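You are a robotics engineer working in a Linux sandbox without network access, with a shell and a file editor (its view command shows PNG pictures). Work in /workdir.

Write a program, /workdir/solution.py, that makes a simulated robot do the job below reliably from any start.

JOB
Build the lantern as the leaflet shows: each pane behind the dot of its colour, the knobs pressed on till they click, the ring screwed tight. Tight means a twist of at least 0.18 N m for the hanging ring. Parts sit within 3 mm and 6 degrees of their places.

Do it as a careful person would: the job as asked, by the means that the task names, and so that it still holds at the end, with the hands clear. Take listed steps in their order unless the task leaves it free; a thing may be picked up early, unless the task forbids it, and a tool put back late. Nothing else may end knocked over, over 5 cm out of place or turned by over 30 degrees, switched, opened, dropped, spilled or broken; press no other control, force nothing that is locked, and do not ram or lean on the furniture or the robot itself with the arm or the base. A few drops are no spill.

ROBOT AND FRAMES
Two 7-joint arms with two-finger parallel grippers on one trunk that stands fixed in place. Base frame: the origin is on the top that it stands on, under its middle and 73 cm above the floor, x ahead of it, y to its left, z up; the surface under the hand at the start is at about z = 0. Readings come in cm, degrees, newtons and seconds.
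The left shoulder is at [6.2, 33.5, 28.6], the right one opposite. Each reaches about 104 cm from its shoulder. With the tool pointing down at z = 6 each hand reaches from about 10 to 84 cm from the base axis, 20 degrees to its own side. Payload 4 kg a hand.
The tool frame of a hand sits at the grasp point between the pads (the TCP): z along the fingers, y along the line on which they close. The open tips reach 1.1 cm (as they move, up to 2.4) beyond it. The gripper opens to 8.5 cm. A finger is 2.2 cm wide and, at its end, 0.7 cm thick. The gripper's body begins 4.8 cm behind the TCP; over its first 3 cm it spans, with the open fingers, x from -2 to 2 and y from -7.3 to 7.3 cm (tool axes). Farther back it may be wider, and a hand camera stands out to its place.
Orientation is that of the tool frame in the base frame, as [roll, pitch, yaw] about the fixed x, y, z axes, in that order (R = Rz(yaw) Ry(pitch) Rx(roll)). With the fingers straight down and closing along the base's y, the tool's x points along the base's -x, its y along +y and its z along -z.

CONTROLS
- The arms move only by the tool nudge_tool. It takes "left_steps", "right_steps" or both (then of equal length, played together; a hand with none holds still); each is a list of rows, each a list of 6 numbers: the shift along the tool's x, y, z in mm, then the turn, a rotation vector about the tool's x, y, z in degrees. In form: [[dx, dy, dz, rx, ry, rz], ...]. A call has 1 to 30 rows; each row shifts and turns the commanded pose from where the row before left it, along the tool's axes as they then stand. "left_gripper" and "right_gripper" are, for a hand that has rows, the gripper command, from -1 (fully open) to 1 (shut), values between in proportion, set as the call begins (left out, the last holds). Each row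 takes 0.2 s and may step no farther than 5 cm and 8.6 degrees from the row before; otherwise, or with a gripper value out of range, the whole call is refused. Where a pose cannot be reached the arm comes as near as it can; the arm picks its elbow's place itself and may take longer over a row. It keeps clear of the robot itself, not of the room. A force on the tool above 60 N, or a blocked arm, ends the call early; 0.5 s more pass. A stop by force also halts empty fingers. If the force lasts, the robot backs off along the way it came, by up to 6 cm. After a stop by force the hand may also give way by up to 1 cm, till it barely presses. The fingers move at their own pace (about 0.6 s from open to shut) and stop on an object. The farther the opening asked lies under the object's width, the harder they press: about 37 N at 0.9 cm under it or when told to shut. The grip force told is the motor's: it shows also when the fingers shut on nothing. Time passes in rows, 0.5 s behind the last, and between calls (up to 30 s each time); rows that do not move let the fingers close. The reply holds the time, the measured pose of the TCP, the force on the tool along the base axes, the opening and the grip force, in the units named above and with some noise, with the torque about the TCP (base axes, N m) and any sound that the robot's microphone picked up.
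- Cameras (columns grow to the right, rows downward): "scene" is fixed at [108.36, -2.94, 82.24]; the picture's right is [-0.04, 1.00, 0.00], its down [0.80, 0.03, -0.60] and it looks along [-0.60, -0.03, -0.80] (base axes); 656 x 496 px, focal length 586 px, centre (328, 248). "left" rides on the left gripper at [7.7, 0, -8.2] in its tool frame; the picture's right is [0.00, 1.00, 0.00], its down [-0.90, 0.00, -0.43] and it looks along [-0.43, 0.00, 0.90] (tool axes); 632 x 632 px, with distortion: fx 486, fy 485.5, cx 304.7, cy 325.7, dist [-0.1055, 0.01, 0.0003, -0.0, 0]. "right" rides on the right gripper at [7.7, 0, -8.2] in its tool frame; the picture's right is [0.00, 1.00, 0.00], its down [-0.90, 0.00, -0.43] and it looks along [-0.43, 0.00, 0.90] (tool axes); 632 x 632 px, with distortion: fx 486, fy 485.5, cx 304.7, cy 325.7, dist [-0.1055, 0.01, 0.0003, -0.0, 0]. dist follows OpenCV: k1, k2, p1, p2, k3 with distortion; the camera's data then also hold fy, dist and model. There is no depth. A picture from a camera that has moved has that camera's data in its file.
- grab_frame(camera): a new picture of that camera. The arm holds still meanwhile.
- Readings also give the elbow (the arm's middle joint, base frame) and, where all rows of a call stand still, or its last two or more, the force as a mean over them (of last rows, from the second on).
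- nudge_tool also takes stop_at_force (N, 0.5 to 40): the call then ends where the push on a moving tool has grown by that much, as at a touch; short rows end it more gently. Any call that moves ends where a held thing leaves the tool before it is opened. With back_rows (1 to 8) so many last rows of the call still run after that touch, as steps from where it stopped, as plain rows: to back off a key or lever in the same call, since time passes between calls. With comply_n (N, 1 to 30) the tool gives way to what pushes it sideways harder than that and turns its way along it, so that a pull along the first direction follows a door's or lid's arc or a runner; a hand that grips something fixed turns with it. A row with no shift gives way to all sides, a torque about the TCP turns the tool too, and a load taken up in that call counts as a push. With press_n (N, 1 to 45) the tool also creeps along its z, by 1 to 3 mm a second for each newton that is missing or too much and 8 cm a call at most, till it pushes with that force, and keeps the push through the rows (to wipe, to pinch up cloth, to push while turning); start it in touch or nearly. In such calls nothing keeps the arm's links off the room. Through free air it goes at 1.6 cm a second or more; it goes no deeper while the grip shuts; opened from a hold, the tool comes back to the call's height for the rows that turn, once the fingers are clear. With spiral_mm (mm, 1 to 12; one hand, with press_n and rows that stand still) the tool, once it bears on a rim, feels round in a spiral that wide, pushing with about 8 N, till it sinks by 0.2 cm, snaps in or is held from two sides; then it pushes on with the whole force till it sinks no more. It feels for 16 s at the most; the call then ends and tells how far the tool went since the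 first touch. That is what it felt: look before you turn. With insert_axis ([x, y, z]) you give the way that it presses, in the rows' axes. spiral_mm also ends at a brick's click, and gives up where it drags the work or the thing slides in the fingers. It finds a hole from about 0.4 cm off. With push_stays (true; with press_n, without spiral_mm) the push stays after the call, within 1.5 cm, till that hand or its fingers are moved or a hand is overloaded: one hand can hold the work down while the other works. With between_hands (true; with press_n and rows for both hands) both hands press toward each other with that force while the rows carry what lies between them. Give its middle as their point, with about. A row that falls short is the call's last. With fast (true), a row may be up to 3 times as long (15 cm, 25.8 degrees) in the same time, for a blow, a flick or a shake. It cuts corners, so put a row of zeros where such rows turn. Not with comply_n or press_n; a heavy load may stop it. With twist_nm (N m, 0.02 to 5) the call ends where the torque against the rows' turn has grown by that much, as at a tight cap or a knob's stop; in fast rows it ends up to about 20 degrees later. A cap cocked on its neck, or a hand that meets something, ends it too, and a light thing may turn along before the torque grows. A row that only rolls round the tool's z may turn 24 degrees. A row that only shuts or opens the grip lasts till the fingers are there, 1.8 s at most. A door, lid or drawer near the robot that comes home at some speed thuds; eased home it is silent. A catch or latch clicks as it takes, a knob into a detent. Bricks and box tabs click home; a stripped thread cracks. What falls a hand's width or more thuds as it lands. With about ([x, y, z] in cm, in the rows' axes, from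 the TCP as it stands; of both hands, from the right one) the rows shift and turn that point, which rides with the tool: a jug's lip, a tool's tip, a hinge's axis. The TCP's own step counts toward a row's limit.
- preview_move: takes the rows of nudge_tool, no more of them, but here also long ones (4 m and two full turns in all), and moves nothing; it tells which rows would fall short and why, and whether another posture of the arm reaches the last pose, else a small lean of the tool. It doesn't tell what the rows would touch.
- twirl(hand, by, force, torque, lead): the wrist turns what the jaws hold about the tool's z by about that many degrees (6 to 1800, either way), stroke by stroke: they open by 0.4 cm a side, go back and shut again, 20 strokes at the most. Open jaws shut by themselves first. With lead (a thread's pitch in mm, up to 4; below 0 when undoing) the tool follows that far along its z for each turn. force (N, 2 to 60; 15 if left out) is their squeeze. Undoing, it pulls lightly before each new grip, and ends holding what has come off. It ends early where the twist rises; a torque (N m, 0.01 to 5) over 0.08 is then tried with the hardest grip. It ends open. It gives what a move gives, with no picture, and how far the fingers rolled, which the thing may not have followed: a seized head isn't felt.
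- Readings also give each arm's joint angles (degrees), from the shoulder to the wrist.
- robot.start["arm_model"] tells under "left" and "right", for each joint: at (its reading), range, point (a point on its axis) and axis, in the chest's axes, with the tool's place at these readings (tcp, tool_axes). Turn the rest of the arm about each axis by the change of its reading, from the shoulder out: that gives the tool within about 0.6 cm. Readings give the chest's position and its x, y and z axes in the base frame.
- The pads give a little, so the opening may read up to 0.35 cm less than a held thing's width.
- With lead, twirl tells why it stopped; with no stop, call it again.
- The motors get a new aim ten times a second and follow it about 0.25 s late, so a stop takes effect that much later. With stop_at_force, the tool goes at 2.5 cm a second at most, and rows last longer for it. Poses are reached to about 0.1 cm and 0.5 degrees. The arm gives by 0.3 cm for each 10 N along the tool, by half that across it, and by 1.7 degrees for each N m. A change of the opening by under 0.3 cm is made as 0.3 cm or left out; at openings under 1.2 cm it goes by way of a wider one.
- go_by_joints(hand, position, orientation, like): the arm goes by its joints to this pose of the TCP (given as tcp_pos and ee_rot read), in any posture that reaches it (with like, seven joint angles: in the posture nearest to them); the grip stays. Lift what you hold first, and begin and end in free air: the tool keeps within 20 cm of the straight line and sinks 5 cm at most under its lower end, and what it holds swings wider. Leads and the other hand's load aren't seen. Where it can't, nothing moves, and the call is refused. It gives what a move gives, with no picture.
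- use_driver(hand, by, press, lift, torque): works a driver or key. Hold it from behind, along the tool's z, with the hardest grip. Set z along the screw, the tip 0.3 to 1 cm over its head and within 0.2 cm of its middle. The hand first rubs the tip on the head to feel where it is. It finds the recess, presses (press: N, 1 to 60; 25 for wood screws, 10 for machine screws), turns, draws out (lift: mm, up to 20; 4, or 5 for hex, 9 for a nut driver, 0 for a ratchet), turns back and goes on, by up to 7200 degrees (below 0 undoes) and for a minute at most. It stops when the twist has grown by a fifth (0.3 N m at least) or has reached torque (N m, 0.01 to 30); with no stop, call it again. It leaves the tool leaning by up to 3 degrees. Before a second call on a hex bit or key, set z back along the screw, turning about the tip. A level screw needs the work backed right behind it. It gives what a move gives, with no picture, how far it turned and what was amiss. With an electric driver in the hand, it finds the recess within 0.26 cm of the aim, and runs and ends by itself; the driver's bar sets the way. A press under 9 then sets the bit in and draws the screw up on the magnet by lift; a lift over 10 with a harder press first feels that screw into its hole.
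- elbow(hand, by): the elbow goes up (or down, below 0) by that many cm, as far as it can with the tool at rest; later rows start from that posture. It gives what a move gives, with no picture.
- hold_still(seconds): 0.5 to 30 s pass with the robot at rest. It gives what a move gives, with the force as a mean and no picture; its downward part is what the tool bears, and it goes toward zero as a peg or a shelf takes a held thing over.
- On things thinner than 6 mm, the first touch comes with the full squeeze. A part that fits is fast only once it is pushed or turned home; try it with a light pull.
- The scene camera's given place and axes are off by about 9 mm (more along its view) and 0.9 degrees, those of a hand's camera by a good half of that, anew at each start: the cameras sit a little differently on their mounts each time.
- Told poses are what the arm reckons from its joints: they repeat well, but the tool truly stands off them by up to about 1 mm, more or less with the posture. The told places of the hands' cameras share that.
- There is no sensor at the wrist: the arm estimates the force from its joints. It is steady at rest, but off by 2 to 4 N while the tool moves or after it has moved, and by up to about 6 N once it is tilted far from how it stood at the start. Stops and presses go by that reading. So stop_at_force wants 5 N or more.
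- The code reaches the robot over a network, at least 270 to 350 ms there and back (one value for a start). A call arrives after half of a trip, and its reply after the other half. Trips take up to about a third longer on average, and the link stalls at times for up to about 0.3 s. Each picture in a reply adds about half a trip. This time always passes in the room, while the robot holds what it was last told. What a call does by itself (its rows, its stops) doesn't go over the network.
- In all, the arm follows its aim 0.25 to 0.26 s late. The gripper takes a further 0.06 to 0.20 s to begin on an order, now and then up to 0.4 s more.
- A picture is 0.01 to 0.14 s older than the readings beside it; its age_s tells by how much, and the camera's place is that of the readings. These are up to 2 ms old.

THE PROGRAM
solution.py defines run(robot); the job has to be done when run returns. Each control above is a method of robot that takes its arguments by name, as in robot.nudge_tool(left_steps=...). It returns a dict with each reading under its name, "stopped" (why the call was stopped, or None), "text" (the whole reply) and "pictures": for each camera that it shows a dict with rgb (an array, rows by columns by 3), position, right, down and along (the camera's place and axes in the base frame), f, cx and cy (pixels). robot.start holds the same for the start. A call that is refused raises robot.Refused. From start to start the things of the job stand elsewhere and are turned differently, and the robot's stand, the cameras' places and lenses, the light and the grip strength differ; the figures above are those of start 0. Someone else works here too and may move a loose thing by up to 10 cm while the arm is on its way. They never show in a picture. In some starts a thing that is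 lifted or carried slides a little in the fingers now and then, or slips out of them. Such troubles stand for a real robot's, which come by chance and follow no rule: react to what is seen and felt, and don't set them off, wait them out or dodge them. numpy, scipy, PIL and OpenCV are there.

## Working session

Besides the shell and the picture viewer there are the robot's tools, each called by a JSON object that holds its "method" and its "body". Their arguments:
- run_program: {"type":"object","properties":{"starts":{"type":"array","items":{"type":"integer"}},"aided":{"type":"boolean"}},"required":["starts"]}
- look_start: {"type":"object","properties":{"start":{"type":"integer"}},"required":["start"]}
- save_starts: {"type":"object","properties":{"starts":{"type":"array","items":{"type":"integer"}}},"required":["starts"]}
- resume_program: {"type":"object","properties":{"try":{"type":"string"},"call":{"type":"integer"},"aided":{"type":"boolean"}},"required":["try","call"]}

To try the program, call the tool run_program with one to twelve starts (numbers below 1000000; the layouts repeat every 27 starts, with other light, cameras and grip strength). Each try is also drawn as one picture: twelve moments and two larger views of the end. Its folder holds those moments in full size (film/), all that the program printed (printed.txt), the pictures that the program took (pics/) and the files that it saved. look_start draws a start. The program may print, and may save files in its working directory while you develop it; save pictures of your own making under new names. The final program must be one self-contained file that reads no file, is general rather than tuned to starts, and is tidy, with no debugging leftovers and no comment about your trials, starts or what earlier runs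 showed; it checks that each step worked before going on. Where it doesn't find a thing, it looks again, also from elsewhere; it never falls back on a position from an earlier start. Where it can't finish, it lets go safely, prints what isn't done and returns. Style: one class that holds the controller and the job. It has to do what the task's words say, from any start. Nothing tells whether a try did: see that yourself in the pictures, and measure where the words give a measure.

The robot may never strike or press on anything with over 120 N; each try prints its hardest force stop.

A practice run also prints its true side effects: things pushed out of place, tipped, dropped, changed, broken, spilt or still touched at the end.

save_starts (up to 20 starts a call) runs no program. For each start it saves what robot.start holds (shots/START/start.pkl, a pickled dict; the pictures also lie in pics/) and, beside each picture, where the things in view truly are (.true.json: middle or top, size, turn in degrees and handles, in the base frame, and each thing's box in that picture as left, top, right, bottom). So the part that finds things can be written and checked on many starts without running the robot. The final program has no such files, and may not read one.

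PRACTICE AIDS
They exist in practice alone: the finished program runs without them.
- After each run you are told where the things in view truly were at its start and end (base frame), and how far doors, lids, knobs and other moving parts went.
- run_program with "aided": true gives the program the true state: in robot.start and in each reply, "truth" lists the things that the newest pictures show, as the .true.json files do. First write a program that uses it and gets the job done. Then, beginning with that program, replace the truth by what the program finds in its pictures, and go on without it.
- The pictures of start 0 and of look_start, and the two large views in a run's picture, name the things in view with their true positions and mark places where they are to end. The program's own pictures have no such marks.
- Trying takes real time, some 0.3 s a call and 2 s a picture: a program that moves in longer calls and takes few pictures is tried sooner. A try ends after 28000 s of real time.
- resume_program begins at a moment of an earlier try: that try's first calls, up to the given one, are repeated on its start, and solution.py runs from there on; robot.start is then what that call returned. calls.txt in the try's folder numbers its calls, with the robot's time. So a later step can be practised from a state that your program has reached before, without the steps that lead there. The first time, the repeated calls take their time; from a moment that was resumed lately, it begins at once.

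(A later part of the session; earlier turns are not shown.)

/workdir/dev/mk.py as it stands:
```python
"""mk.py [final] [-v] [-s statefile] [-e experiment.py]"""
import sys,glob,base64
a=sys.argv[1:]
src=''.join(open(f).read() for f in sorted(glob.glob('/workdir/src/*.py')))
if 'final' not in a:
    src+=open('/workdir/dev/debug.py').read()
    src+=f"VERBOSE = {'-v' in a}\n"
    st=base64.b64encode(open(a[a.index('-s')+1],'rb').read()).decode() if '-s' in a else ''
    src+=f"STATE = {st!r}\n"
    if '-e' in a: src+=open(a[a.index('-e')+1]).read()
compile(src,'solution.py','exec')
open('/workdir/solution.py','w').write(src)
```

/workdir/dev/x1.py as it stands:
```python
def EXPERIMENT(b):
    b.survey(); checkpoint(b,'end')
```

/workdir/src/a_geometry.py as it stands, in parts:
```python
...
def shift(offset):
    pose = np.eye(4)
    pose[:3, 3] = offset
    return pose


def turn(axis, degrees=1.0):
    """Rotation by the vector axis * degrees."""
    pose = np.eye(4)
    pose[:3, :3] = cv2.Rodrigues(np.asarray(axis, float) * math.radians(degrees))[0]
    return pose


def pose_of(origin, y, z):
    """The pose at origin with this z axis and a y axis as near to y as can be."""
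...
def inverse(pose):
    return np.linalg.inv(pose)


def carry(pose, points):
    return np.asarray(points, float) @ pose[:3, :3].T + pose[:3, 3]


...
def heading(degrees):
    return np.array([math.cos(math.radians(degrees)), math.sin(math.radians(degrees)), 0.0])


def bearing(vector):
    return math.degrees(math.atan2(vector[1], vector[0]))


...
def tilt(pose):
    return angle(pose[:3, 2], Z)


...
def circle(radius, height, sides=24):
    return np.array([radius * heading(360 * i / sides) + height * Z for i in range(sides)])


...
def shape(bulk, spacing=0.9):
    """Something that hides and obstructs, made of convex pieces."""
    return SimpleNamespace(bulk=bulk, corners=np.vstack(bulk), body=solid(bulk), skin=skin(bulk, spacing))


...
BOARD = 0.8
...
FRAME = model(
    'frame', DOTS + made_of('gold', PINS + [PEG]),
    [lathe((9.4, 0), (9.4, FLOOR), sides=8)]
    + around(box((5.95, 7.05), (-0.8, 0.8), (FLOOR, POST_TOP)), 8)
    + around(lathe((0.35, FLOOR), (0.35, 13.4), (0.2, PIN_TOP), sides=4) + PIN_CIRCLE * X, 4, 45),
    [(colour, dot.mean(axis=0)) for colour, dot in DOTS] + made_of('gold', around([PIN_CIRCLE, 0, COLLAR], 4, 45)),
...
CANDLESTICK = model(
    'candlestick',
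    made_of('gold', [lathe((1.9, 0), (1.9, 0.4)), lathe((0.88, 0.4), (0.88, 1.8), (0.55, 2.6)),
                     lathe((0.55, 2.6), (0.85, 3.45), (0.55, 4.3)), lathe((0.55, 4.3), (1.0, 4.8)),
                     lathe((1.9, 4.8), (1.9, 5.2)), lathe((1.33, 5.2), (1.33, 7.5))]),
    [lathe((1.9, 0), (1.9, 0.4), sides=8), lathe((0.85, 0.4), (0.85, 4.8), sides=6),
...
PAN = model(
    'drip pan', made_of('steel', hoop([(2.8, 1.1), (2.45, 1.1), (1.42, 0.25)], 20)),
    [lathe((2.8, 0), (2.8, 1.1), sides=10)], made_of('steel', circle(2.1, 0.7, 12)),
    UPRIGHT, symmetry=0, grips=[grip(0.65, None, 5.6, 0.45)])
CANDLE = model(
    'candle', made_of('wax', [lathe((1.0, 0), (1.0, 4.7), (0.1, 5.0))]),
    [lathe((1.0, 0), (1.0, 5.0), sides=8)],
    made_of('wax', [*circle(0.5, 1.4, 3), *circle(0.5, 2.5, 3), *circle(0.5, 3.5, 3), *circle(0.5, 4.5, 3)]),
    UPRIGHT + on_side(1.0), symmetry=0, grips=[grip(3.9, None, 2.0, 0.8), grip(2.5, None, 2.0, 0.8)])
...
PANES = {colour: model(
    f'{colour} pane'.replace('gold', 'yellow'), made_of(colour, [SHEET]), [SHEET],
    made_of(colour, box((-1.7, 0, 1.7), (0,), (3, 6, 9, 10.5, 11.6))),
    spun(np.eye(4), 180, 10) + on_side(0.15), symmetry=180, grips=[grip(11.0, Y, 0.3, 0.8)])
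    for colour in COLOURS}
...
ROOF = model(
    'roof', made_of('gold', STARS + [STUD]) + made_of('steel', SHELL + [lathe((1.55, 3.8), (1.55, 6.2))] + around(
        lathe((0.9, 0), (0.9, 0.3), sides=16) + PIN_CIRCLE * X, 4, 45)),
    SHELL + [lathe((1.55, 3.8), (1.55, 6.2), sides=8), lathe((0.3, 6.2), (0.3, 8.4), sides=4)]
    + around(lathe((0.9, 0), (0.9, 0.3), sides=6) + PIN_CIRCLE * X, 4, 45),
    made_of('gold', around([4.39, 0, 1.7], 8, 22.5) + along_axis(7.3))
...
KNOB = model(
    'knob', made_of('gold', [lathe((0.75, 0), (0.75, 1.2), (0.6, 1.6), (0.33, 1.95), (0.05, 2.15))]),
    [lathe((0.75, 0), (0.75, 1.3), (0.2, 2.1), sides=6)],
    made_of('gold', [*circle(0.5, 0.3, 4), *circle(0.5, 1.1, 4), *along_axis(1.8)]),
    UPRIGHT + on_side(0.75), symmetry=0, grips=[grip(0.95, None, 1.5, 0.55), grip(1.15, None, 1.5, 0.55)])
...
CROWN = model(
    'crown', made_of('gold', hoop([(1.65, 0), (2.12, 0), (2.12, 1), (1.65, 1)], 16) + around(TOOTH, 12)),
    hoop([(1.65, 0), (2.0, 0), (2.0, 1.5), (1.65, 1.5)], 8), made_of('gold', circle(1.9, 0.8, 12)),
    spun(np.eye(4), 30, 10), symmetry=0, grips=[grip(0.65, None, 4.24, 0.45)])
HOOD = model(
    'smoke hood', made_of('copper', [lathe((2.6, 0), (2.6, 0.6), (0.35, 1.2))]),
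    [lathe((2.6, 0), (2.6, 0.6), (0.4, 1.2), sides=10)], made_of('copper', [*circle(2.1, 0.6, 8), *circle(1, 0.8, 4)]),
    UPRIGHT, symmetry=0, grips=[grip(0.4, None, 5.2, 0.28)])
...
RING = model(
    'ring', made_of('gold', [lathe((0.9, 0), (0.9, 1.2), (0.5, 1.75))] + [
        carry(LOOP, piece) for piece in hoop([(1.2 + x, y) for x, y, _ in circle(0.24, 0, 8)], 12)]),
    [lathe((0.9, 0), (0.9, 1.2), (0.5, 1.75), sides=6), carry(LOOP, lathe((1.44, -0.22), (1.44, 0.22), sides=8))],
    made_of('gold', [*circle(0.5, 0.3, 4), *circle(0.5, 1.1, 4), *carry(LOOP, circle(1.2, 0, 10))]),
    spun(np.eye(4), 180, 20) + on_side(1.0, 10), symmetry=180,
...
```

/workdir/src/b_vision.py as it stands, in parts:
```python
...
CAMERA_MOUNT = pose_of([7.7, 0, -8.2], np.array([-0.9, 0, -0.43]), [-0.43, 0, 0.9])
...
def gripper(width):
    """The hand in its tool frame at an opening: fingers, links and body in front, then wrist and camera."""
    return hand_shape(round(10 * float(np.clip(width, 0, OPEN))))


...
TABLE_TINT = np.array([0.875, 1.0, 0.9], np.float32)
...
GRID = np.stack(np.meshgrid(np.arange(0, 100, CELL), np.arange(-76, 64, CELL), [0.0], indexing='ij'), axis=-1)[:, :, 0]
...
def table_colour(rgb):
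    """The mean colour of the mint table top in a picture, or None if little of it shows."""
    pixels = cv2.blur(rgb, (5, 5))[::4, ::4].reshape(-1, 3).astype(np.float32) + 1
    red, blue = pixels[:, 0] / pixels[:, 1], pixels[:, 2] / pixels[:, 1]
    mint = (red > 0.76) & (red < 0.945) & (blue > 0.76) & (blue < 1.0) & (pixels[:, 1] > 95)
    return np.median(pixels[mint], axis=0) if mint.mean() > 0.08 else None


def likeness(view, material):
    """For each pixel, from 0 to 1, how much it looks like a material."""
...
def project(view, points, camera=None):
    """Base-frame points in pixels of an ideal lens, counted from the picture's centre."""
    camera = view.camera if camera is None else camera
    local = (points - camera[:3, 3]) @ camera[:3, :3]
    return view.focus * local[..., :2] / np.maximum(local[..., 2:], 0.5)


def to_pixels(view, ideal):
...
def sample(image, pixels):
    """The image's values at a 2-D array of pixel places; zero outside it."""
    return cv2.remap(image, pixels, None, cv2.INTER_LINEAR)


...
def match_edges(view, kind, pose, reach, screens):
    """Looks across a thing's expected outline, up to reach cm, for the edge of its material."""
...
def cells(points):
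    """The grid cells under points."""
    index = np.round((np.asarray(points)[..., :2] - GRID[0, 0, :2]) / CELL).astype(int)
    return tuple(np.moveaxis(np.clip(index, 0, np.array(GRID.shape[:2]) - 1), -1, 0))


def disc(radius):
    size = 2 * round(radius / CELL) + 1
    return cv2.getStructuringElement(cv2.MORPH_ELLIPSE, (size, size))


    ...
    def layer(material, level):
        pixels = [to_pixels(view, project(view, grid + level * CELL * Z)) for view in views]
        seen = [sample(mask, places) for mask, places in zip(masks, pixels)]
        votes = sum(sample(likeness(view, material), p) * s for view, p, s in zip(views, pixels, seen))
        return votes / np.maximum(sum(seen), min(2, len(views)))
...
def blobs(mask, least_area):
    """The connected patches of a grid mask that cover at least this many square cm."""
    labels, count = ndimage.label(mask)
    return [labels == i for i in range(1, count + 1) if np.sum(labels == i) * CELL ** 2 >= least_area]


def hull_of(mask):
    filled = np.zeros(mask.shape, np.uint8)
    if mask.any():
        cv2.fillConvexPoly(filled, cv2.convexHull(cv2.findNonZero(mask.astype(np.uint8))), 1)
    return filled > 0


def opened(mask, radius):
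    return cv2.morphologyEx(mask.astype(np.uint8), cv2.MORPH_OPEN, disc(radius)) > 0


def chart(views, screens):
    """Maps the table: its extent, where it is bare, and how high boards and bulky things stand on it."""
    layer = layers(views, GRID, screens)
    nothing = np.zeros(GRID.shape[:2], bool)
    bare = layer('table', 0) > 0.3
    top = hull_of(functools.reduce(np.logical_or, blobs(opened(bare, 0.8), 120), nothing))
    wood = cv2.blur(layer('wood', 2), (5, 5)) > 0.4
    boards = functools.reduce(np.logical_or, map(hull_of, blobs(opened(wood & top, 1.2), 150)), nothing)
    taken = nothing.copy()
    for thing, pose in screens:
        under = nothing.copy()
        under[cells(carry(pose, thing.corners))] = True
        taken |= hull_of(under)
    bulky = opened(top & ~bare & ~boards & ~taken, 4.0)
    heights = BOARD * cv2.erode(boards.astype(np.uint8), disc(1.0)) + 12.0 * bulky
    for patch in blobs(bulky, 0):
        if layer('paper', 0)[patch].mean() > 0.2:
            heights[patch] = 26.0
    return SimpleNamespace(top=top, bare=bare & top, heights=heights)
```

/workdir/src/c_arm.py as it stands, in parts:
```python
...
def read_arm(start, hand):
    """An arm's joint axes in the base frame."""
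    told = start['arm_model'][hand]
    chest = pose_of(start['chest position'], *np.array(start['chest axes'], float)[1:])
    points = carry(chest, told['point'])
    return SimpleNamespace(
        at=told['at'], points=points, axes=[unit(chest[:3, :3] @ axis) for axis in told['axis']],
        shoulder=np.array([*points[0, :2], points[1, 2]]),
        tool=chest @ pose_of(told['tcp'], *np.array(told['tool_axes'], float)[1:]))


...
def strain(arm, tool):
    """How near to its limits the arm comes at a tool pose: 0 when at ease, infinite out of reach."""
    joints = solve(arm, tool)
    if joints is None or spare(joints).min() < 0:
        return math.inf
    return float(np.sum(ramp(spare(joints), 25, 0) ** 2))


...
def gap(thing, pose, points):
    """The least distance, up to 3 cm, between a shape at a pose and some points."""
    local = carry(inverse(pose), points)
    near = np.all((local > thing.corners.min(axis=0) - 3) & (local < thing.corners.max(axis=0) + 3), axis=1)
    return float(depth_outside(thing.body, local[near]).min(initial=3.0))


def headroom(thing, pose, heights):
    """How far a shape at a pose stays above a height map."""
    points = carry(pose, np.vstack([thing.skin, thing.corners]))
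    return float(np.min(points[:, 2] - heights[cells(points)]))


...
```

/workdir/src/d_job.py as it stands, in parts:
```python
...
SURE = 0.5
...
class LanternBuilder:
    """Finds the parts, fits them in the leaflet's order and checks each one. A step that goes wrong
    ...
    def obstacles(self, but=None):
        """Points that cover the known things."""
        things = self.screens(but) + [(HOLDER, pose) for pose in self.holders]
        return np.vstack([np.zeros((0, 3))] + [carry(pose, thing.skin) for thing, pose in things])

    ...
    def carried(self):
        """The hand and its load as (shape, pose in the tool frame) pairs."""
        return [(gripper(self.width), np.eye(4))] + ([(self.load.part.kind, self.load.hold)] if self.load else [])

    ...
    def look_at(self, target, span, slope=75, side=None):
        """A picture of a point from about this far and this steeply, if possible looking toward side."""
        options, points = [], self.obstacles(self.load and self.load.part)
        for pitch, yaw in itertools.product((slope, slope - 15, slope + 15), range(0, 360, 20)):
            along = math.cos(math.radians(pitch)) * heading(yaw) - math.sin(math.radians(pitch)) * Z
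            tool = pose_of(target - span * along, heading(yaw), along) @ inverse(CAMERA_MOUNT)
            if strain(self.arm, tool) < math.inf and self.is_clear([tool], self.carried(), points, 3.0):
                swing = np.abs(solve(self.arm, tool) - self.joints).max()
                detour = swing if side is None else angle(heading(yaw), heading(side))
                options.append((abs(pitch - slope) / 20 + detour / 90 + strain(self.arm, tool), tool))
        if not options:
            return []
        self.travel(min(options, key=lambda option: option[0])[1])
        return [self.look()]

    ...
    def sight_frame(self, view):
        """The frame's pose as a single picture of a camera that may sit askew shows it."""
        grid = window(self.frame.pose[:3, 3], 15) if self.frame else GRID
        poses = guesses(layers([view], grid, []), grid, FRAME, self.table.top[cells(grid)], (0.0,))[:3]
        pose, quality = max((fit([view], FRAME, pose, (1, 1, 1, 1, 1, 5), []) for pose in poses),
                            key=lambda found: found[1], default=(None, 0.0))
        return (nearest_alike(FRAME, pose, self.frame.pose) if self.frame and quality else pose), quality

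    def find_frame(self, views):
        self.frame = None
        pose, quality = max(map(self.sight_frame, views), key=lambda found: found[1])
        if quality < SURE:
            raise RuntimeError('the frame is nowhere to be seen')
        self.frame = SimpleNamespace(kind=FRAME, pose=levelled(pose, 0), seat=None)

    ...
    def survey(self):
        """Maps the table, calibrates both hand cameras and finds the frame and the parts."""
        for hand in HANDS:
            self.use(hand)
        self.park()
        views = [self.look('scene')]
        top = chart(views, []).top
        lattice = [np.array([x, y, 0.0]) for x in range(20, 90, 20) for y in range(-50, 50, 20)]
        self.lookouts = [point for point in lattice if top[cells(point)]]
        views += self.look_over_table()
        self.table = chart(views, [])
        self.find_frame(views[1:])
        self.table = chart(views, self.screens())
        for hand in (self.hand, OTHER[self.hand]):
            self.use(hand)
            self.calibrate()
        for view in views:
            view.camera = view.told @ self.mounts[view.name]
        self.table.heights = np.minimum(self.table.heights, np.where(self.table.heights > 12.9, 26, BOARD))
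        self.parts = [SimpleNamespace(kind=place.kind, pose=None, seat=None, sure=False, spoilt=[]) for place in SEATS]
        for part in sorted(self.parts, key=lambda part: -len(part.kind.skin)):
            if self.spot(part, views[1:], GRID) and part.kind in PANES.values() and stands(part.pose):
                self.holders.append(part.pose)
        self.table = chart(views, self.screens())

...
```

```bash
cd /workdir && cat > tmp/off.py <<'E'
import sys,time,json,glob,os,pickle
src=''.join(open(f).read() for f in sorted(glob.glob('/workdir/src/*.py')))
exec(compile(src,'core','exec'))
np.set_printoptions(suppress=True,linewidth=200)
KINDS = {k.name: k for k in [FRAME, CANDLESTICK, PAN, CANDLE, ROOF, KNOB, CROWN, HOOD, RING, *PANES.values()]}
def mkview(path,cal=np.zeros(6),width=8.5):
    c=json.load(open(path.replace('.png','.json'))); rgb=cv2.imread(path)[:,:,::-1].copy()
    b=os.path.basename(path); hand='left' if 'left' in b else 'right' if 'right' in b else 'scene'
    told=pose_of(c['position'],np.array(c['down']),np.array(c['along']))
    tc=table_colour(rgb)
    if tc is None: tc=np.array([140,160,144],np.float32)
    return SimpleNamespace(name=hand,rgb=rgb,gain=TABLE_TINT/tc,told=told,camera=told@shift(cal[:3])@turn(cal[3:6]),focus=np.array([c['f'],c.get('fy',c['f'])]),centre=np.array([c['cx'],c['cy']]),distortion=c.get('dist',[0]*5),maps={},screens=[] if hand=='scene' else [(gripper(width).front,told@inverse(CAMERA_MOUNT))])
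class Log:
    def __init__(s,run):
        s.dir=glob.glob(f'/workdir/runs/{run}*')[0]; s.d=pickle.load(open(glob.glob(s.dir+'/**/log.pkl',recursive=True)[0],'rb')); s.fits=s.d['fits']; s.table=s.d['table']
        s.pics={int(os.path.basename(f).split('_')[0]):f for f in glob.glob(s.dir+'/pics/*.png') if not os.path.basename(f).startswith('000')}
        s.order=dict(zip(sorted(s.d['views']),sorted(s.pics)))
    def view(s,n,camera=None):
        d=dict(s.d['views'][n]); v=SimpleNamespace(**d,rgb=cv2.imread(s.pics[s.order[n]])[:,:,::-1].copy(),maps={},n=n)
        v.screens=[] if v.name=='scene' else [(gripper(v.width).front,v.tool)]
        if camera is not None: v.camera=camera
        return v
    def fit(s,i):
        f=SimpleNamespace(**s.fits[i]); f.views=[s.view(n,c) for n,c in f.views]; f.kind=KINDS[f.kind]; f.screens=[(KINDS[k],p) for k,p in f.screens if k]; return f
    def state(s,n):
        import zlib; return pickle.loads(zlib.decompress(open(glob.glob(s.dir+f'/**/state_{n}.z',recursive=True)[0],'rb').read()))
def draw(view,items,screens=[],sc=1,crop=None,mat=None,tag=None):
    im=view.rgb[:,:,::-1].copy() if mat is None else cv2.cvtColor((likeness(view,mat)*255).astype(np.uint8),cv2.COLOR_GRAY2BGR)
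    x0=y0=0
    if crop:
        c=to_pixels(view,project(view,carry(items[0][1],items[0][0].points)))
        if crop=='auto': crop=int(np.clip((c.max(0)-c.min(0)).max()*1.3+20,60,632)); sc=sc/crop
        c=(c.min(0)+c.max(0))/2
        x0,y0=np.clip(c-crop/2,0,632-crop).astype(int); im=im[y0:y0+crop,x0:x0+crop]
    im=cv2.resize(im,None,fx=sc,fy=sc,interpolation=cv2.INTER_CUBIC)
    for kind,pose in items:
        m=match_edges(view,kind,pose,.12,[x for x in screens if x[1] is not pose]); px=to_pixels(view,project(view,carry(pose,m.points)))
        for p,w in zip(px,m.borne):
            cv2.circle(im,tuple((((p-[x0,y0]+.5)*sc-.5)*8).astype(int)),8 if sc>1.2 else 4,(255,255,0) if w>.5 else (255,0,255),-1,cv2.LINE_AA,3)
    if tag: cv2.putText(im,str(tag),(3,14),0,.5,(0,0,255),1)
    return im
def grid(ims,cols,f='/workdir/tmp/s.png'):
    ims=list(ims); H=max(i.shape[0] for i in ims); W=max(i.shape[1] for i in ims)
    ims=[np.pad(i,((0,H-i.shape[0]+2),(0,W-i.shape[1]+2),(0,0))) for i in ims]
    while len(ims)%cols: ims.append(ims[0]*0)
    cv2.imwrite(f,np.vstack([np.hstack(ims[i:i+cols]) for i in range(0,len(ims),cols)]))
def desc(T): return 'None' if T is None else f"{T[:3,3].round(2)} tilt {tilt(T):.1f} yaw {bearing(T[:3,0]):.1f} ax {bearing(T[:3,2]):.0f}"
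def chart_im(t):
    im=np.zeros(GRID.shape[:2]+(3,),np.uint8); im[t.top]=(90,90,90); im[t.bare]=(120,200,120); im[t.heights>.5]=(40,80,140); im[t.heights>11]=(0,140,255); im[t.heights>20]=(255,255,255); return im
E
cat > tmp/fits.py <<'E'
"fits.py run size cols i[:mat] ..."
exec(open('/workdir/tmp/off.py').read())
L=Log(sys.argv[1]); ims=[]
for a in sys.argv[4:]:
    i,_,mat=a.partition(':'); f=L.fit(int(i))
    for v in f.views[-2:]: ims.append(draw(v,[(f.kind,f.out)],f.screens,int(sys.argv[2]),'auto',mat or None,f'#{i} v{v.n} {f.kind.name} {f.q:.2f}'))
grid(ims,int(sys.argv[3]))
E
cat > tmp/t2.py <<'E'
exec(open('/workdir/tmp/off.py').read())
ims=[]
for f in ['runs/009_start0/pics/004_scene.png','runs/009_start3/pics/004_scene.png']+[f'shots/{s}/pics/000_scene.png' for s in range(0,26,2)]:
    v=mkview('/workdir/'+f); t=chart([v],[]); print(t.top.sum(),t.bare.sum(),end=';')
    ims+=[sample(v.rgb[:,:,::-1].copy(),to_pixels(v,project(v,GRID))),chart_im(t)]
grid(ims,6)
E
ls runs/009_start0 runs/009_start0/pics; python3 tmp/t2.py
```

```text
runs/009_start0:
calls.txt
film
film.png
log.pkl
pics
printed.txt
solution.py

runs/009_start0/pics:
000_left.json
000_left.png
000_right.json
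000_right.png
000_scene.json
000_scene.png
005_scene.json
005_scene.pngTraceback (most recent call last):
  File "/workdir/tmp/t2.py", line 4, in <module>
    v=mkview('/workdir/'+f); t=chart([v],[]); print(t.top.sum(),t.bare.sum(),end=';')
  File "<string>", line 7, in mkview
FileNotFoundError: [Errno 2] No such file or directory: '/workdir/runs/009_start0/pics/004_scene.json'
```

View /workdir/tmp/s.png

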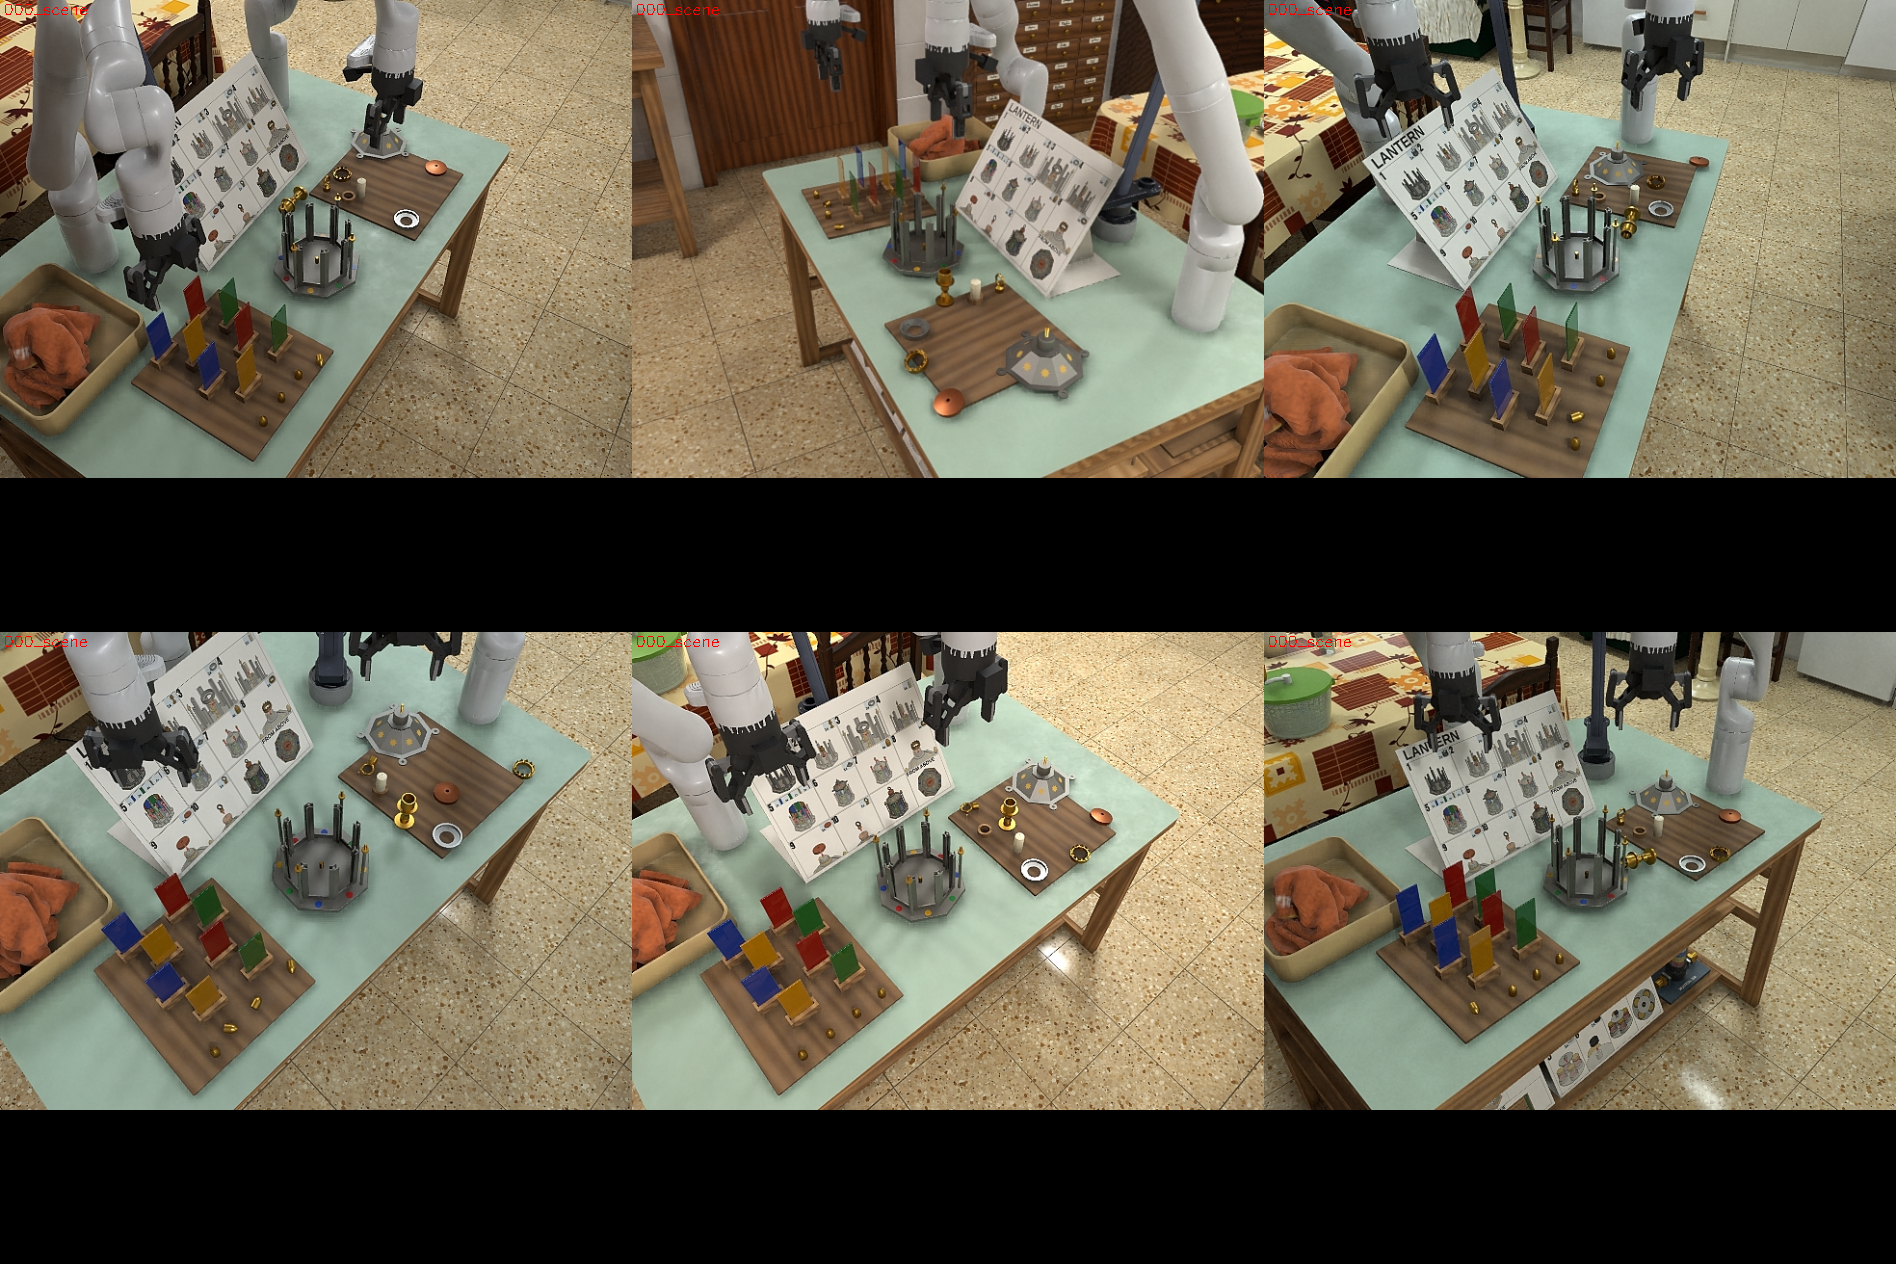

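```bash
cd /workdir && cat runs/009_start0/calls.txt; cat runs/009_start0/pics/005_scene.json | cut -c1-400; sed -i 's/004_scene/005_scene/g' tmp/t2.py; python3 tmp/t2.py
```

```text
1 8.1 s go_by_joints
2 16.3 s go_by_joints
3 16.7 s grab_frame
4 18.5 s go_by_joints
{"position": [108.36, -2.94, 82.24], "right": [-0.0424, 0.9991, 0.0], "down": [0.7976, 0.0338, -0.6023], "along": [-0.6017, -0.0255, -0.7983], "f": 585.9, "cx": 328.0, "cy": 248.0, "age_s": 0.031}
44062 19427;39941 20589;44103 19515;36947 17677;44906 19241;43534 18222;46170 19250;47815 21518;45825 19905;44371 18591;39158 17685;44009 18356;43980 19300;46522 19354;44931 19728;
```

View /workdir/tmp/s.png

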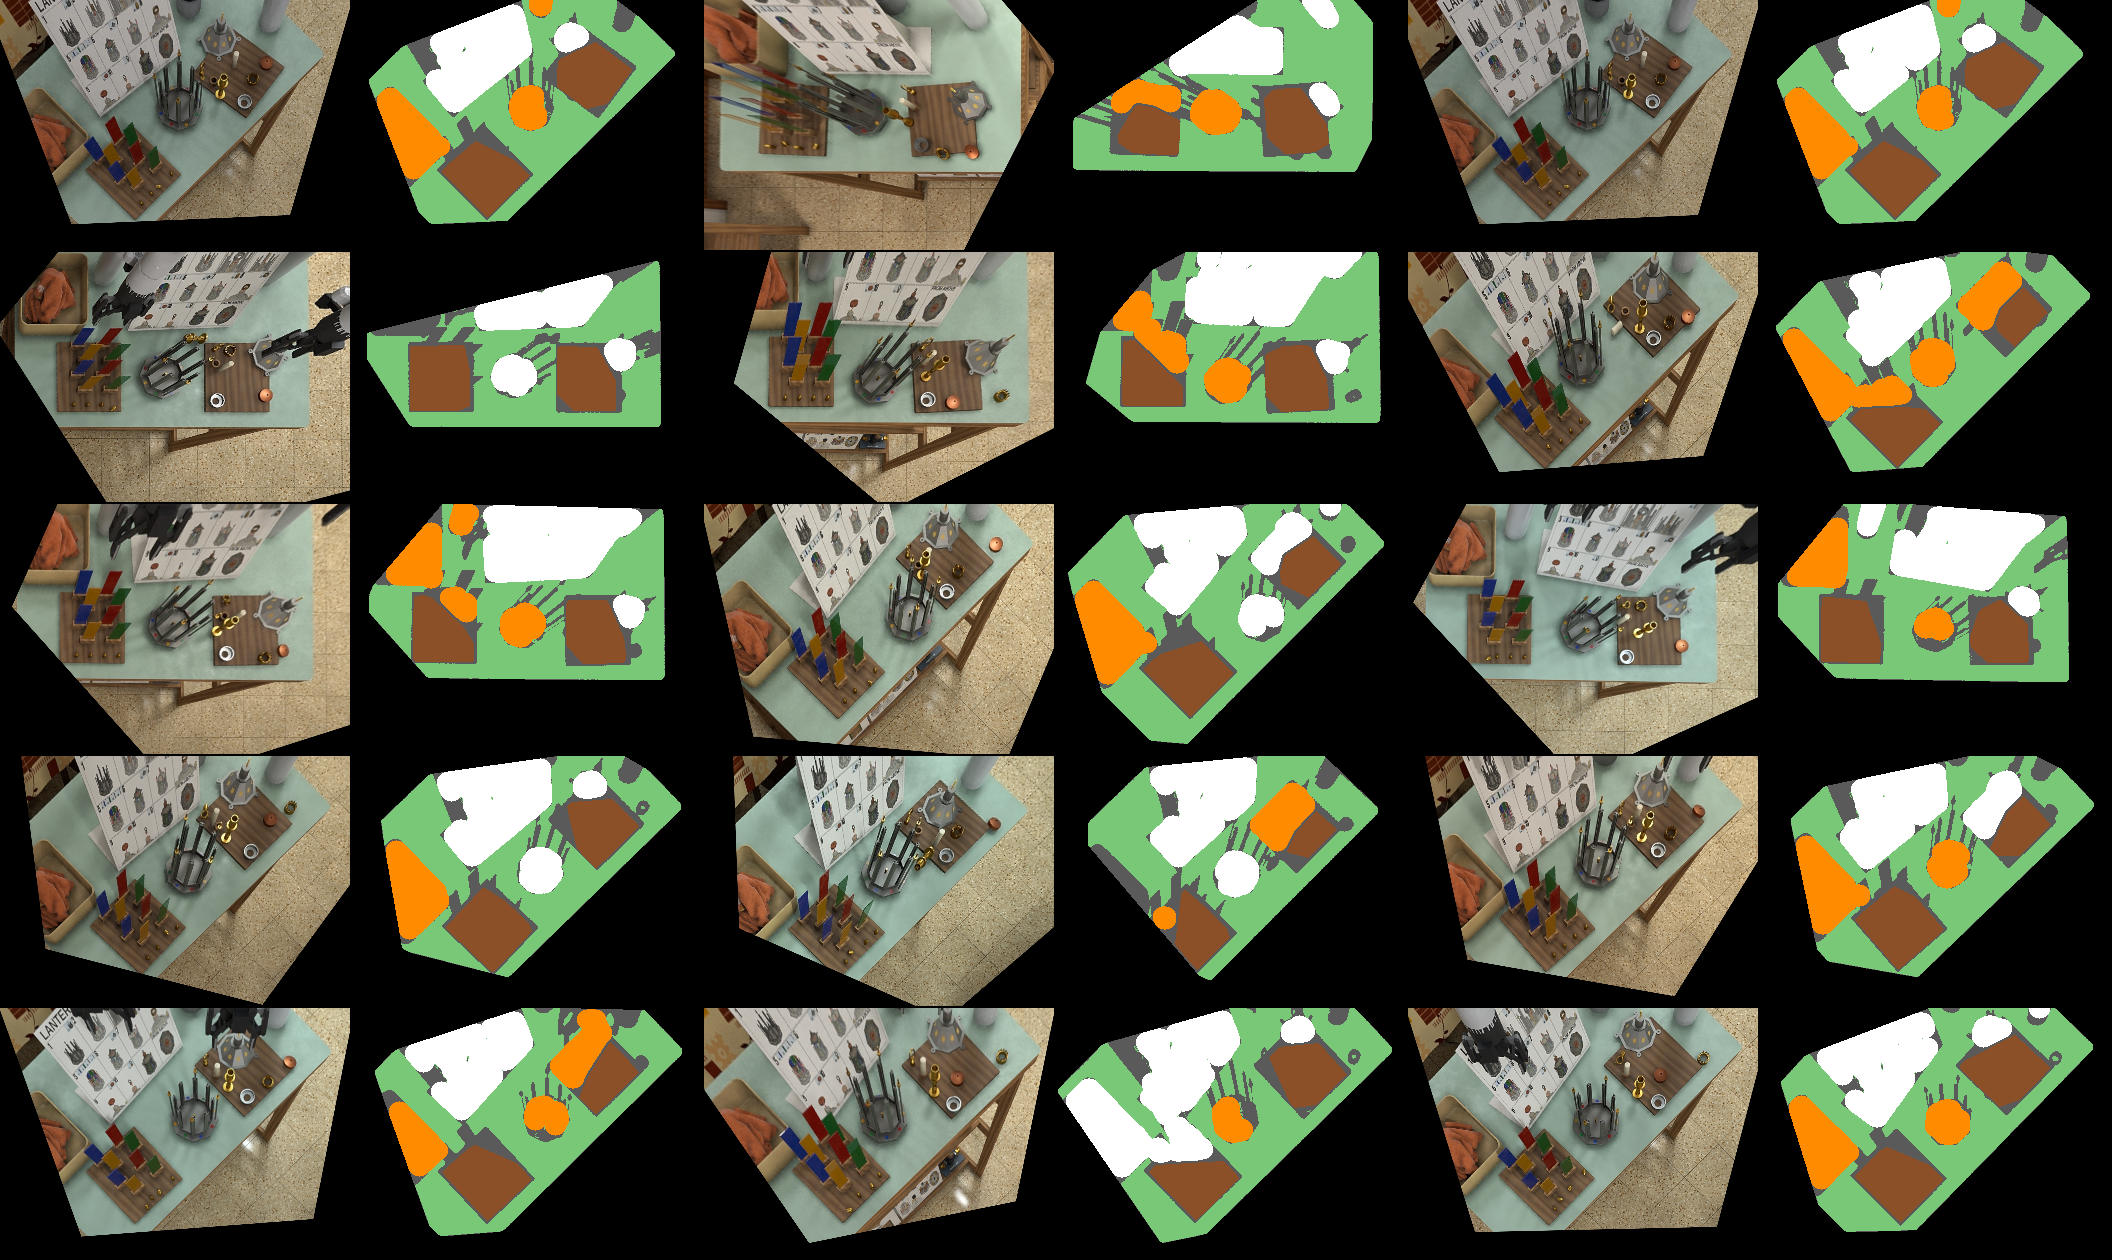

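```bash
cd /workdir && cat runs/009_start0/printed.txt | head; python3 - <<'E'
exec(open('/workdir/tmp/off.py').read())
st=pickle.load(open('/workdir/shots/0/start.pkl','rb'))
b=LanternBuilder(SimpleNamespace(start=st)); b.hand='right'
target=np.array([40,-10,0.])
for pitch,yaw in itertools.product((85,70),range(0,360,60)):
    along = math.cos(math.radians(pitch)) * heading(yaw) - math.sin(math.radians(pitch)) * Z
    tool = pose_of(target - 46 * along, heading(yaw), along) @ inverse(CAMERA_MOUNT)
    print(pitch,yaw,tool[:3,3].round(1),tool[:3,2].round(2),strain(b.arm,tool),gap(gripper(8.5),tool,b.obstacles()),headroom(gripper(8.5),tool,b.table.heights))
E
```

```text
Traceback (most recent call last):
  File "solution.py", line 1404, in run
    EXPERIMENT(b) if EXPERIMENT else b.run()
    ~~~~~~~~~~^^^
  File "solution.py", line 1413, in EXPERIMENT
    b.survey(); checkpoint(b,'end')
    ~~~~~~~~^^
  File "solution.py", line 1363, in f
    try: r = g(self, *a, **k)
             ~^^^^^^^^^^^^^^^
85 0 [ 40.3 -10.   35.4] [-0.35  0.   -0.94] 0.7242128528803438 3.0 8.046223737157234
85 60 [40.2 -9.7 35.4] [-0.18 -0.3  -0.94] 1.1202769664043912 3.0 8.046223737157234
85 120 [39.8 -9.7 35.4] [ 0.18 -0.3  -0.94] 0.000992199654095868 3.0 8.046223737157234
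85 180 [ 39.7 -10.   35.4] [ 0.35 -0.   -0.94] 0.0 3.0 8.046223737157234
85 240 [ 39.8 -10.3  35.4] [ 0.18  0.3  -0.94] 0.0 3.0 8.046223737157234
85 300 [ 40.2 -10.3  35.4] [-0.18  0.3  -0.94] 0.0 3.0 8.046223737157234
70 0 [ 31.1 -10.   34.3] [-0.1  0.  -1. ] 0.003113309569367904 3.0 7.138587851585541
70 60 [ 35.6 -17.7  34.3] [-0.05 -0.08 -1.  ] 0.16309897872329684 3.0 7.138587851585541
70 120 [ 44.4 -17.7  34.3] [ 0.05 -0.08 -1.  ] 0.0 3.0 7.138587851585541
70 180 [ 48.9 -10.   34.3] [ 0.1 -0.  -1. ] 0.0 3.0 7.138587851585541
70 240 [44.4 -2.3 34.3] [ 0.05  0.08 -1.  ] 0.0 3.0 7.138587851585541
70 300 [35.6 -2.3 34.3] [-0.05  0.08 -1.  ] 0.0 3.0 7.138587851585541
```

```bash
cd /workdir && python3 - <<'E'
s=open('src/d_job.py').read()
s=s.replace("self.carried(), points, 3.0)","self.carried(), points, 2.5)")
s=s.replace("        self.table.heights = np.minimum(self.table.heights, np.where(self.table.heights > 12.9, 26, BOARD))\n","")
s=s.replace("key=lambda found: found[1])\n        if quality < SURE:\n            raise","key=lambda found: found[1], default=(None, 0.0))\n        if quality < SURE:\n            raise")
s=s.replace('''        self.table = chart(views, [])
        self.find_frame(views[1:])
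''','''        self.find_frame(views[1:])
''').replace('''        top = chart(views, []).top
''','''        self.table.top = chart(views, []).top
''').replace("if top[cells(point)]]","if self.table.top[cells(point)]]")
open('src/d_job.py','w').write(s)
s=open('src/b_vision.py').read()
a=s.index("    bulky = opened("); b=s.index("    return SimpleNamespace(top=top")
s=s[:a]+'''    heights = BOARD * cv2.erode(boards.astype(np.uint8), disc(1.0))
    for patch in blobs(opened(top & ~bare & ~boards & ~taken, 3.0), 280):
        heights[hull_of(patch)] = 26.0 if layer('paper', 0)[patch].mean() > 0.2 else 12.0
'''+s[b:]
open('src/b_vision.py','w').write(s)
E
python3 dev/mk.py -e dev/x1.py
```

```text
(no output)
```

{"method": "run_program", "body": {"starts": [0,2]}}

```text
start 0: the program ran to its end; ended at 158 s after 63 calls; force stops 0; side effects: none; picture: runs/010_start0/film.png
truly, at the start (base frame, cm): lantern frame middle [43.0, -3.7, 7.6], turned -46.0 degrees; lantern candlestick middle [37.4, 12.7, 4.6], turned -47.0 degrees; drip pan middle [40.7, 22.2, 1.4], turned 143.0 degrees; lantern candle middle [25.4, 18.0, 3.3], turned 104.0 degrees; red lantern pane middle [65.2, -19.0, 6.8], turned 135.0 degrees; yellow lantern pane middle [66.0, -28.0, 6.8], turned 135.0 degrees; green lantern pane middle [67.2, -12.7, 6.8], turned 135.0 degrees; blue lantern pane middle [72.3, -26.0, 6.8], turned 135.0 degrees; red lantern pane middle [57.0, -27.2, 6.8], turned 135.0 degrees; yellow lantern pane middle [74.2, -19.8, 6.8], turned 135.0 degrees; green lantern pane middle [59.0, -20.9, 6.8], turned 135.0 degrees; blue lantern pane middle [64.1, -34.2, 6.8], turned 135.0 degrees; lantern roof middle [14.6, 12.1, 5.0], turned 45.0 degrees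; lantern crown middle [31.5, 25.5, 1.7], turned -137.0 degrees; smoke hood middle [24.5, 31.1, 1.4], turned -92.0 degrees; acorn knob middle [69.7, -6.7, 1.9], turned 135.0 degrees
truly, at the end (base frame, cm): lantern frame middle [43.0, -3.7, 7.6], turned -46.0 degrees; lantern candlestick middle [37.4, 12.7, 4.6], turned -47.0 degrees; drip pan middle [40.7, 22.2, 1.4], turned 143.0 degrees; lantern candle middle [25.4, 18.0, 3.3], turned 104.0 degrees; red lantern pane middle [65.2, -19.0, 6.8], turned 135.0 degrees; yellow lantern pane middle [66.0, -28.0, 6.8], turned 135.0 degrees; green lantern pane middle [67.2, -12.7, 6.8], turned 135.0 degrees; blue lantern pane middle [72.3, -26.0, 6.8], turned 135.0 degrees; red lantern pane middle [57.0, -27.2, 6.8], turned 135.0 degrees; yellow lantern pane middle [74.2, -19.8, 6.8], turned 135.0 degrees; green lantern pane middle [59.0, -20.9, 6.8], turned 135.0 degrees; blue lantern pane middle [64.1, -34.2, 6.8], turned 135.0 degrees; lantern roof middle [14.6, 12.1, 5.0], turned 45.0 degrees; lantern crown middle [31.5, 25.5, 1.7], turned -137.0 degrees; smoke hood middle [24.5, 31.1, 1.4], turned -92.0 degrees; acorn knob middle [69.7, -6.7, 1.9], turned 135.0 degrees
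[38]  = find_frame   [1.9s cpu, sim 79.7, real 89]
[50]  = calibrate  left [-0.01 -0.35 -1.06  0.06 -0.01 -0.15] (43.02 -3.74 0.00 tilt 0.0 yaw 134.1 ax 0) [1.3s cpu, sim 116.2, real 129]
[63]  = calibrate  right [-0.63  0.34 -0.14  0.21  0.45  0.67] (43.02 -3.80 0.00 tilt 0.0 yaw 133.9 ax 0) [1.3s cpu, sim 157.3, real 173]
[63]  = spot roof True (14.58 12.08 0.79 tilt 0.0 yaw 45.6 ax 140) q 0.61 [3.9s cpu, sim 157.3, real 177]
[63]  = spot candlestick True (37.32 12.67 0.77 tilt 0.0 yaw 2.5 ax 80) q 0.97 [3.1s cpu, sim 157.3, real 180]
[63]  = spot drip pan True (40.70 22.22 0.76 tilt 0.0 yaw 0.6 ax 103) q 0.97 [1.6s cpu, sim 157.3, real 182]
[63]  = spot red pane True (56.98 -27.17 0.78 tilt 0.0 yaw 133.9 ax -49) q 0.55 [2.9s cpu, sim 157.3, real 185]
[63]  = spot yellow pane True (66.01 -28.03 0.78 tilt 0.0 yaw 135.2 ax -149) q 0.61 [2.8s cpu, sim 157.3, real 187]
[63]  = spot green pane False None q 0.38 [3.1s cpu, sim 157.3, real 190]
[63]  = spot blue pane False None q 0.40 [3.0s cpu, sim 157.3, real 193]
[63]  = spot red pane True (65.18 -19.00 0.79 tilt 0.0 yaw 135.0 ax -41) q 0.56 [2.9s cpu, sim 157.3, real 196]
[63]  = spot yellow pane True (74.18 -19.83 0.80 tilt 0.0 yaw 135.1 ax -139) q 0.62 [2.8s cpu, sim 157.3, real 199]
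[63]  = spot green pane False None q 0.38 [2.9s cpu, sim 157.3, real 202]
[63]  = spot blue pane False None q 0.40 [3.0s cpu, sim 157.3, real 205]
[63]  = spot crown True (31.41 25.48 0.83 tilt 0.0 yaw 11.6 ax -45) q 0.94 [2.1s cpu, sim 157.3, real 207]
[63]  = spot smoke hood True (24.53 31.12 0.83 tilt 0.0 yaw -4.1 ax -69) q 0.96 [1.8s cpu, sim 157.3, real 209]
[63]  = spot candle True (25.40 18.01 0.80 tilt 0.0 yaw 3.3 ax 114) q 0.65 [2.4s cpu, sim 157.3, real 211]
[63]  = spot ring True (28.80 5.17 0.77 tilt 0.0 yaw 143.7 ax 54) q 0.91 [3.4s cpu, sim 157.3, real 215]
[63]  = spot knob True (69.64 -6.73 0.78 tilt 0.0 yaw 29.8 ax -136) q 0.94 [1.9s cpu, sim 157.3, real 217]
[63]  = spot knob True (74.75 -12.54 1.47 tilt 90.9 yaw -179.4 ax 91) q 0.92 [1.8s cpu, sim 157.3, real 219]
[63]  = spot knob True (81.28 -18.44 0.79 tilt 0.0 yaw 5.2 ax 121) q 0.92 [2.0s cpu, sim 157.3, real 221]
[63]  = spot knob True (77.41 -14.53 0.79 tilt 0.0 yaw 18.8 ax -156) q 0.92 [2.0s cpu, sim 157.3, real 223]
[63] = survey   [57.2s cpu, sim 157.3, real 223]
[63] CHECKPOINT end

start 2: the program ran to its end; ended at 155 s after 60 calls; force stops 0; side effects: none; picture: runs/010_start2/film.png
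truly, at the start (base frame, cm): lantern frame middle [47.8, -9.9, 7.6], turned -135.0 degrees; lantern candlestick middle [33.0, 2.6, 1.9], turned 4.0 degrees; drip pan middle [57.8, 11.8, 1.4], turned 90.0 degrees; lantern candle middle [44.8, 13.8, 3.3], turned 163.0 degrees; red lantern pane middle [47.7, -34.5, 6.8], turned 90.0 degrees; yellow lantern pane middle [41.9, -41.5, 6.8], turned 90.0 degrees; green lantern pane middle [53.5, -31.5, 6.8], turned 90.0 degrees; blue lantern pane middle [47.7, -44.5, 6.8], turned 90.0 degrees; red lantern pane middle [36.1, -34.5, 6.8], turned 90.0 degrees; yellow lantern pane middle [53.5, -41.5, 6.8], turned 90.0 degrees; green lantern pane middle [41.9, -31.5, 6.8], turned 90.0 degrees; blue lantern pane middle [36.1, -44.5, 6.8], turned 90.0 degrees; lantern roof middle [38.8, 33.7, 4.9], turned -52.0 degrees; lantern crown middle [37.6, 17.3, 1.7], turned 123.0 degrees; smoke hood middle [55.6, 31.7, 1.4], turned 174.0 degrees; acorn knob middle [61.3, -29.9, 1.5], turned -144.0 degrees
truly, at the end (base frame, cm): lantern frame middle [47.8, -9.9, 7.6], turned -135.0 degrees; lantern candlestick middle [33.0, 2.6, 1.9], turned 4.0 degrees; drip pan middle [57.8, 11.8, 1.4], turned 90.0 degrees; lantern candle middle [44.8, 13.8, 3.3], turned 163.0 degrees; red lantern pane middle [47.7, -34.5, 6.8], turned 90.0 degrees; yellow lantern pane middle [41.9, -41.5, 6.8], turned 90.0 degrees; green lantern pane middle [53.5, -31.5, 6.8], turned 90.0 degrees; blue lantern pane middle [47.7, -44.5, 6.8], turned 90.0 degrees; red lantern pane middle [36.1, -34.5, 6.8], turned 90.0 degrees; yellow lantern pane middle [53.5, -41.5, 6.8], turned 90.0 degrees; green lantern pane middle [41.9, -31.5, 6.8], turned 90.0 degrees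; blue lantern pane middle [36.1, -44.5, 6.8], turned 90.0 degrees; lantern roof middle [38.8, 33.7, 4.9], turned -52.0 degrees; lantern crown middle [37.6, 17.3, 1.7], turned 123.0 degrees; smoke hood middle [55.6, 31.7, 1.4], turned 174.0 degrees; acorn knob middle [61.3, -29.9, 1.5], turned -144.0 degrees
[2]  TEXT right joints allow a turn about the tool's z of: [70.0, -340.0]
[35]  = find_frame   [1.6s cpu, sim 75.4, real 81]
[47]  = calibrate  left [ 0.3  -0.05  0.31  0.44  0.55  0.07] (47.79 -9.90 0.00 tilt 0.0 yaw 45.2 ax 0) [1.3s cpu, sim 112.2, real 123]
[60]  = calibrate  right [-0.36  0.23 -0.5  -0.27  0.12 -0.52] (47.74 -9.87 0.00 tilt 0.0 yaw 45.6 ax 0) [1.3s cpu, sim 154.4, real 166]
[60]  = spot roof True (38.90 33.40 0.72 tilt 5.8 yaw 37.8 ax 105) q 0.70 [3.5s cpu, sim 154.4, real 169]
[60]  = spot candlestick True (32.94 6.36 1.79 tilt 90.0 yaw 0.1 ax -90) q 0.88 [2.7s cpu, sim 154.4, real 172]
[60]  = spot drip pan False None q 0.18 [1.4s cpu, sim 154.4, real 173]
[60]  = spot red pane True (36.13 -34.41 0.77 tilt 0.0 yaw 90.8 ax 28) q 0.53 [2.5s cpu, sim 154.4, real 176]
[60]  = spot yellow pane True (41.93 -41.43 0.76 tilt 0.0 yaw 89.7 ax 13) q 0.67 [2.6s cpu, sim 154.4, real 178]
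[60]  = spot green pane True (41.93 -31.48 0.77 tilt 0.0 yaw 92.8 ax -179) q 0.54 [2.6s cpu, sim 154.4, real 181]
[60]  = spot blue pane False None q 0.49 [2.6s cpu, sim 154.4, real 184]
[60]  = spot red pane True (47.71 -34.40 0.81 tilt 0.0 yaw 90.4 ax -74) q 0.57 [2.6s cpu, sim 154.4, real 186]
[60]  = spot yellow pane True (53.50 -41.40 0.80 tilt 0.0 yaw 90.3 ax -177) q 0.55 [2.6s cpu, sim 154.4, real 189]
[60]  = spot green pane False None q 0.00 [1.3s cpu, sim 154.4, real 190]
[60]  = spot blue pane False None q 0.49 [2.7s cpu, sim 154.4, real 193]
[60]  = spot crown True (37.53 17.32 0.82 tilt 0.0 yaw 3.8 ax -21) q 0.88 [2.0s cpu, sim 154.4, real 195]
[60]  = spot smoke hood True (55.63 31.65 0.80 tilt 0.0 yaw -2.4 ax 169) q 0.92 [1.5s cpu, sim 154.4, real 196]
[60]  = spot candle True (44.71 13.82 0.79 tilt 0.0 yaw -16.7 ax 27) q 0.59 [2.1s cpu, sim 154.4, real 199]
[60]  = spot ring True (36.90 11.22 0.77 tilt 0.0 yaw 89.5 ax -143) q 0.86 [2.9s cpu, sim 154.4, real 202]
[60]  = spot knob True (60.63 -28.98 1.35 tilt 86.1 yaw 37.7 ax -52) q 0.93 [1.6s cpu, sim 154.4, real 203]
[60]  = spot knob True (59.50 -39.92 0.80 tilt 0.0 yaw 23.9 ax -22) q 0.93 [1.9s cpu, sim 154.4, real 205]
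[60]  = spot knob True (59.50 -34.42 0.79 tilt 0.0 yaw 34.6 ax 68) q 0.92 [2.0s cpu, sim 154.4, real 207]
[60]  = spot knob True (59.50 -45.41 0.79 tilt 0.0 yaw 32.8 ax 11) q 0.92 [1.8s cpu, sim 154.4, real 209]
[60] = survey   [50.2s cpu, sim 154.4, real 209]
[60] CHECKPOINT end
```

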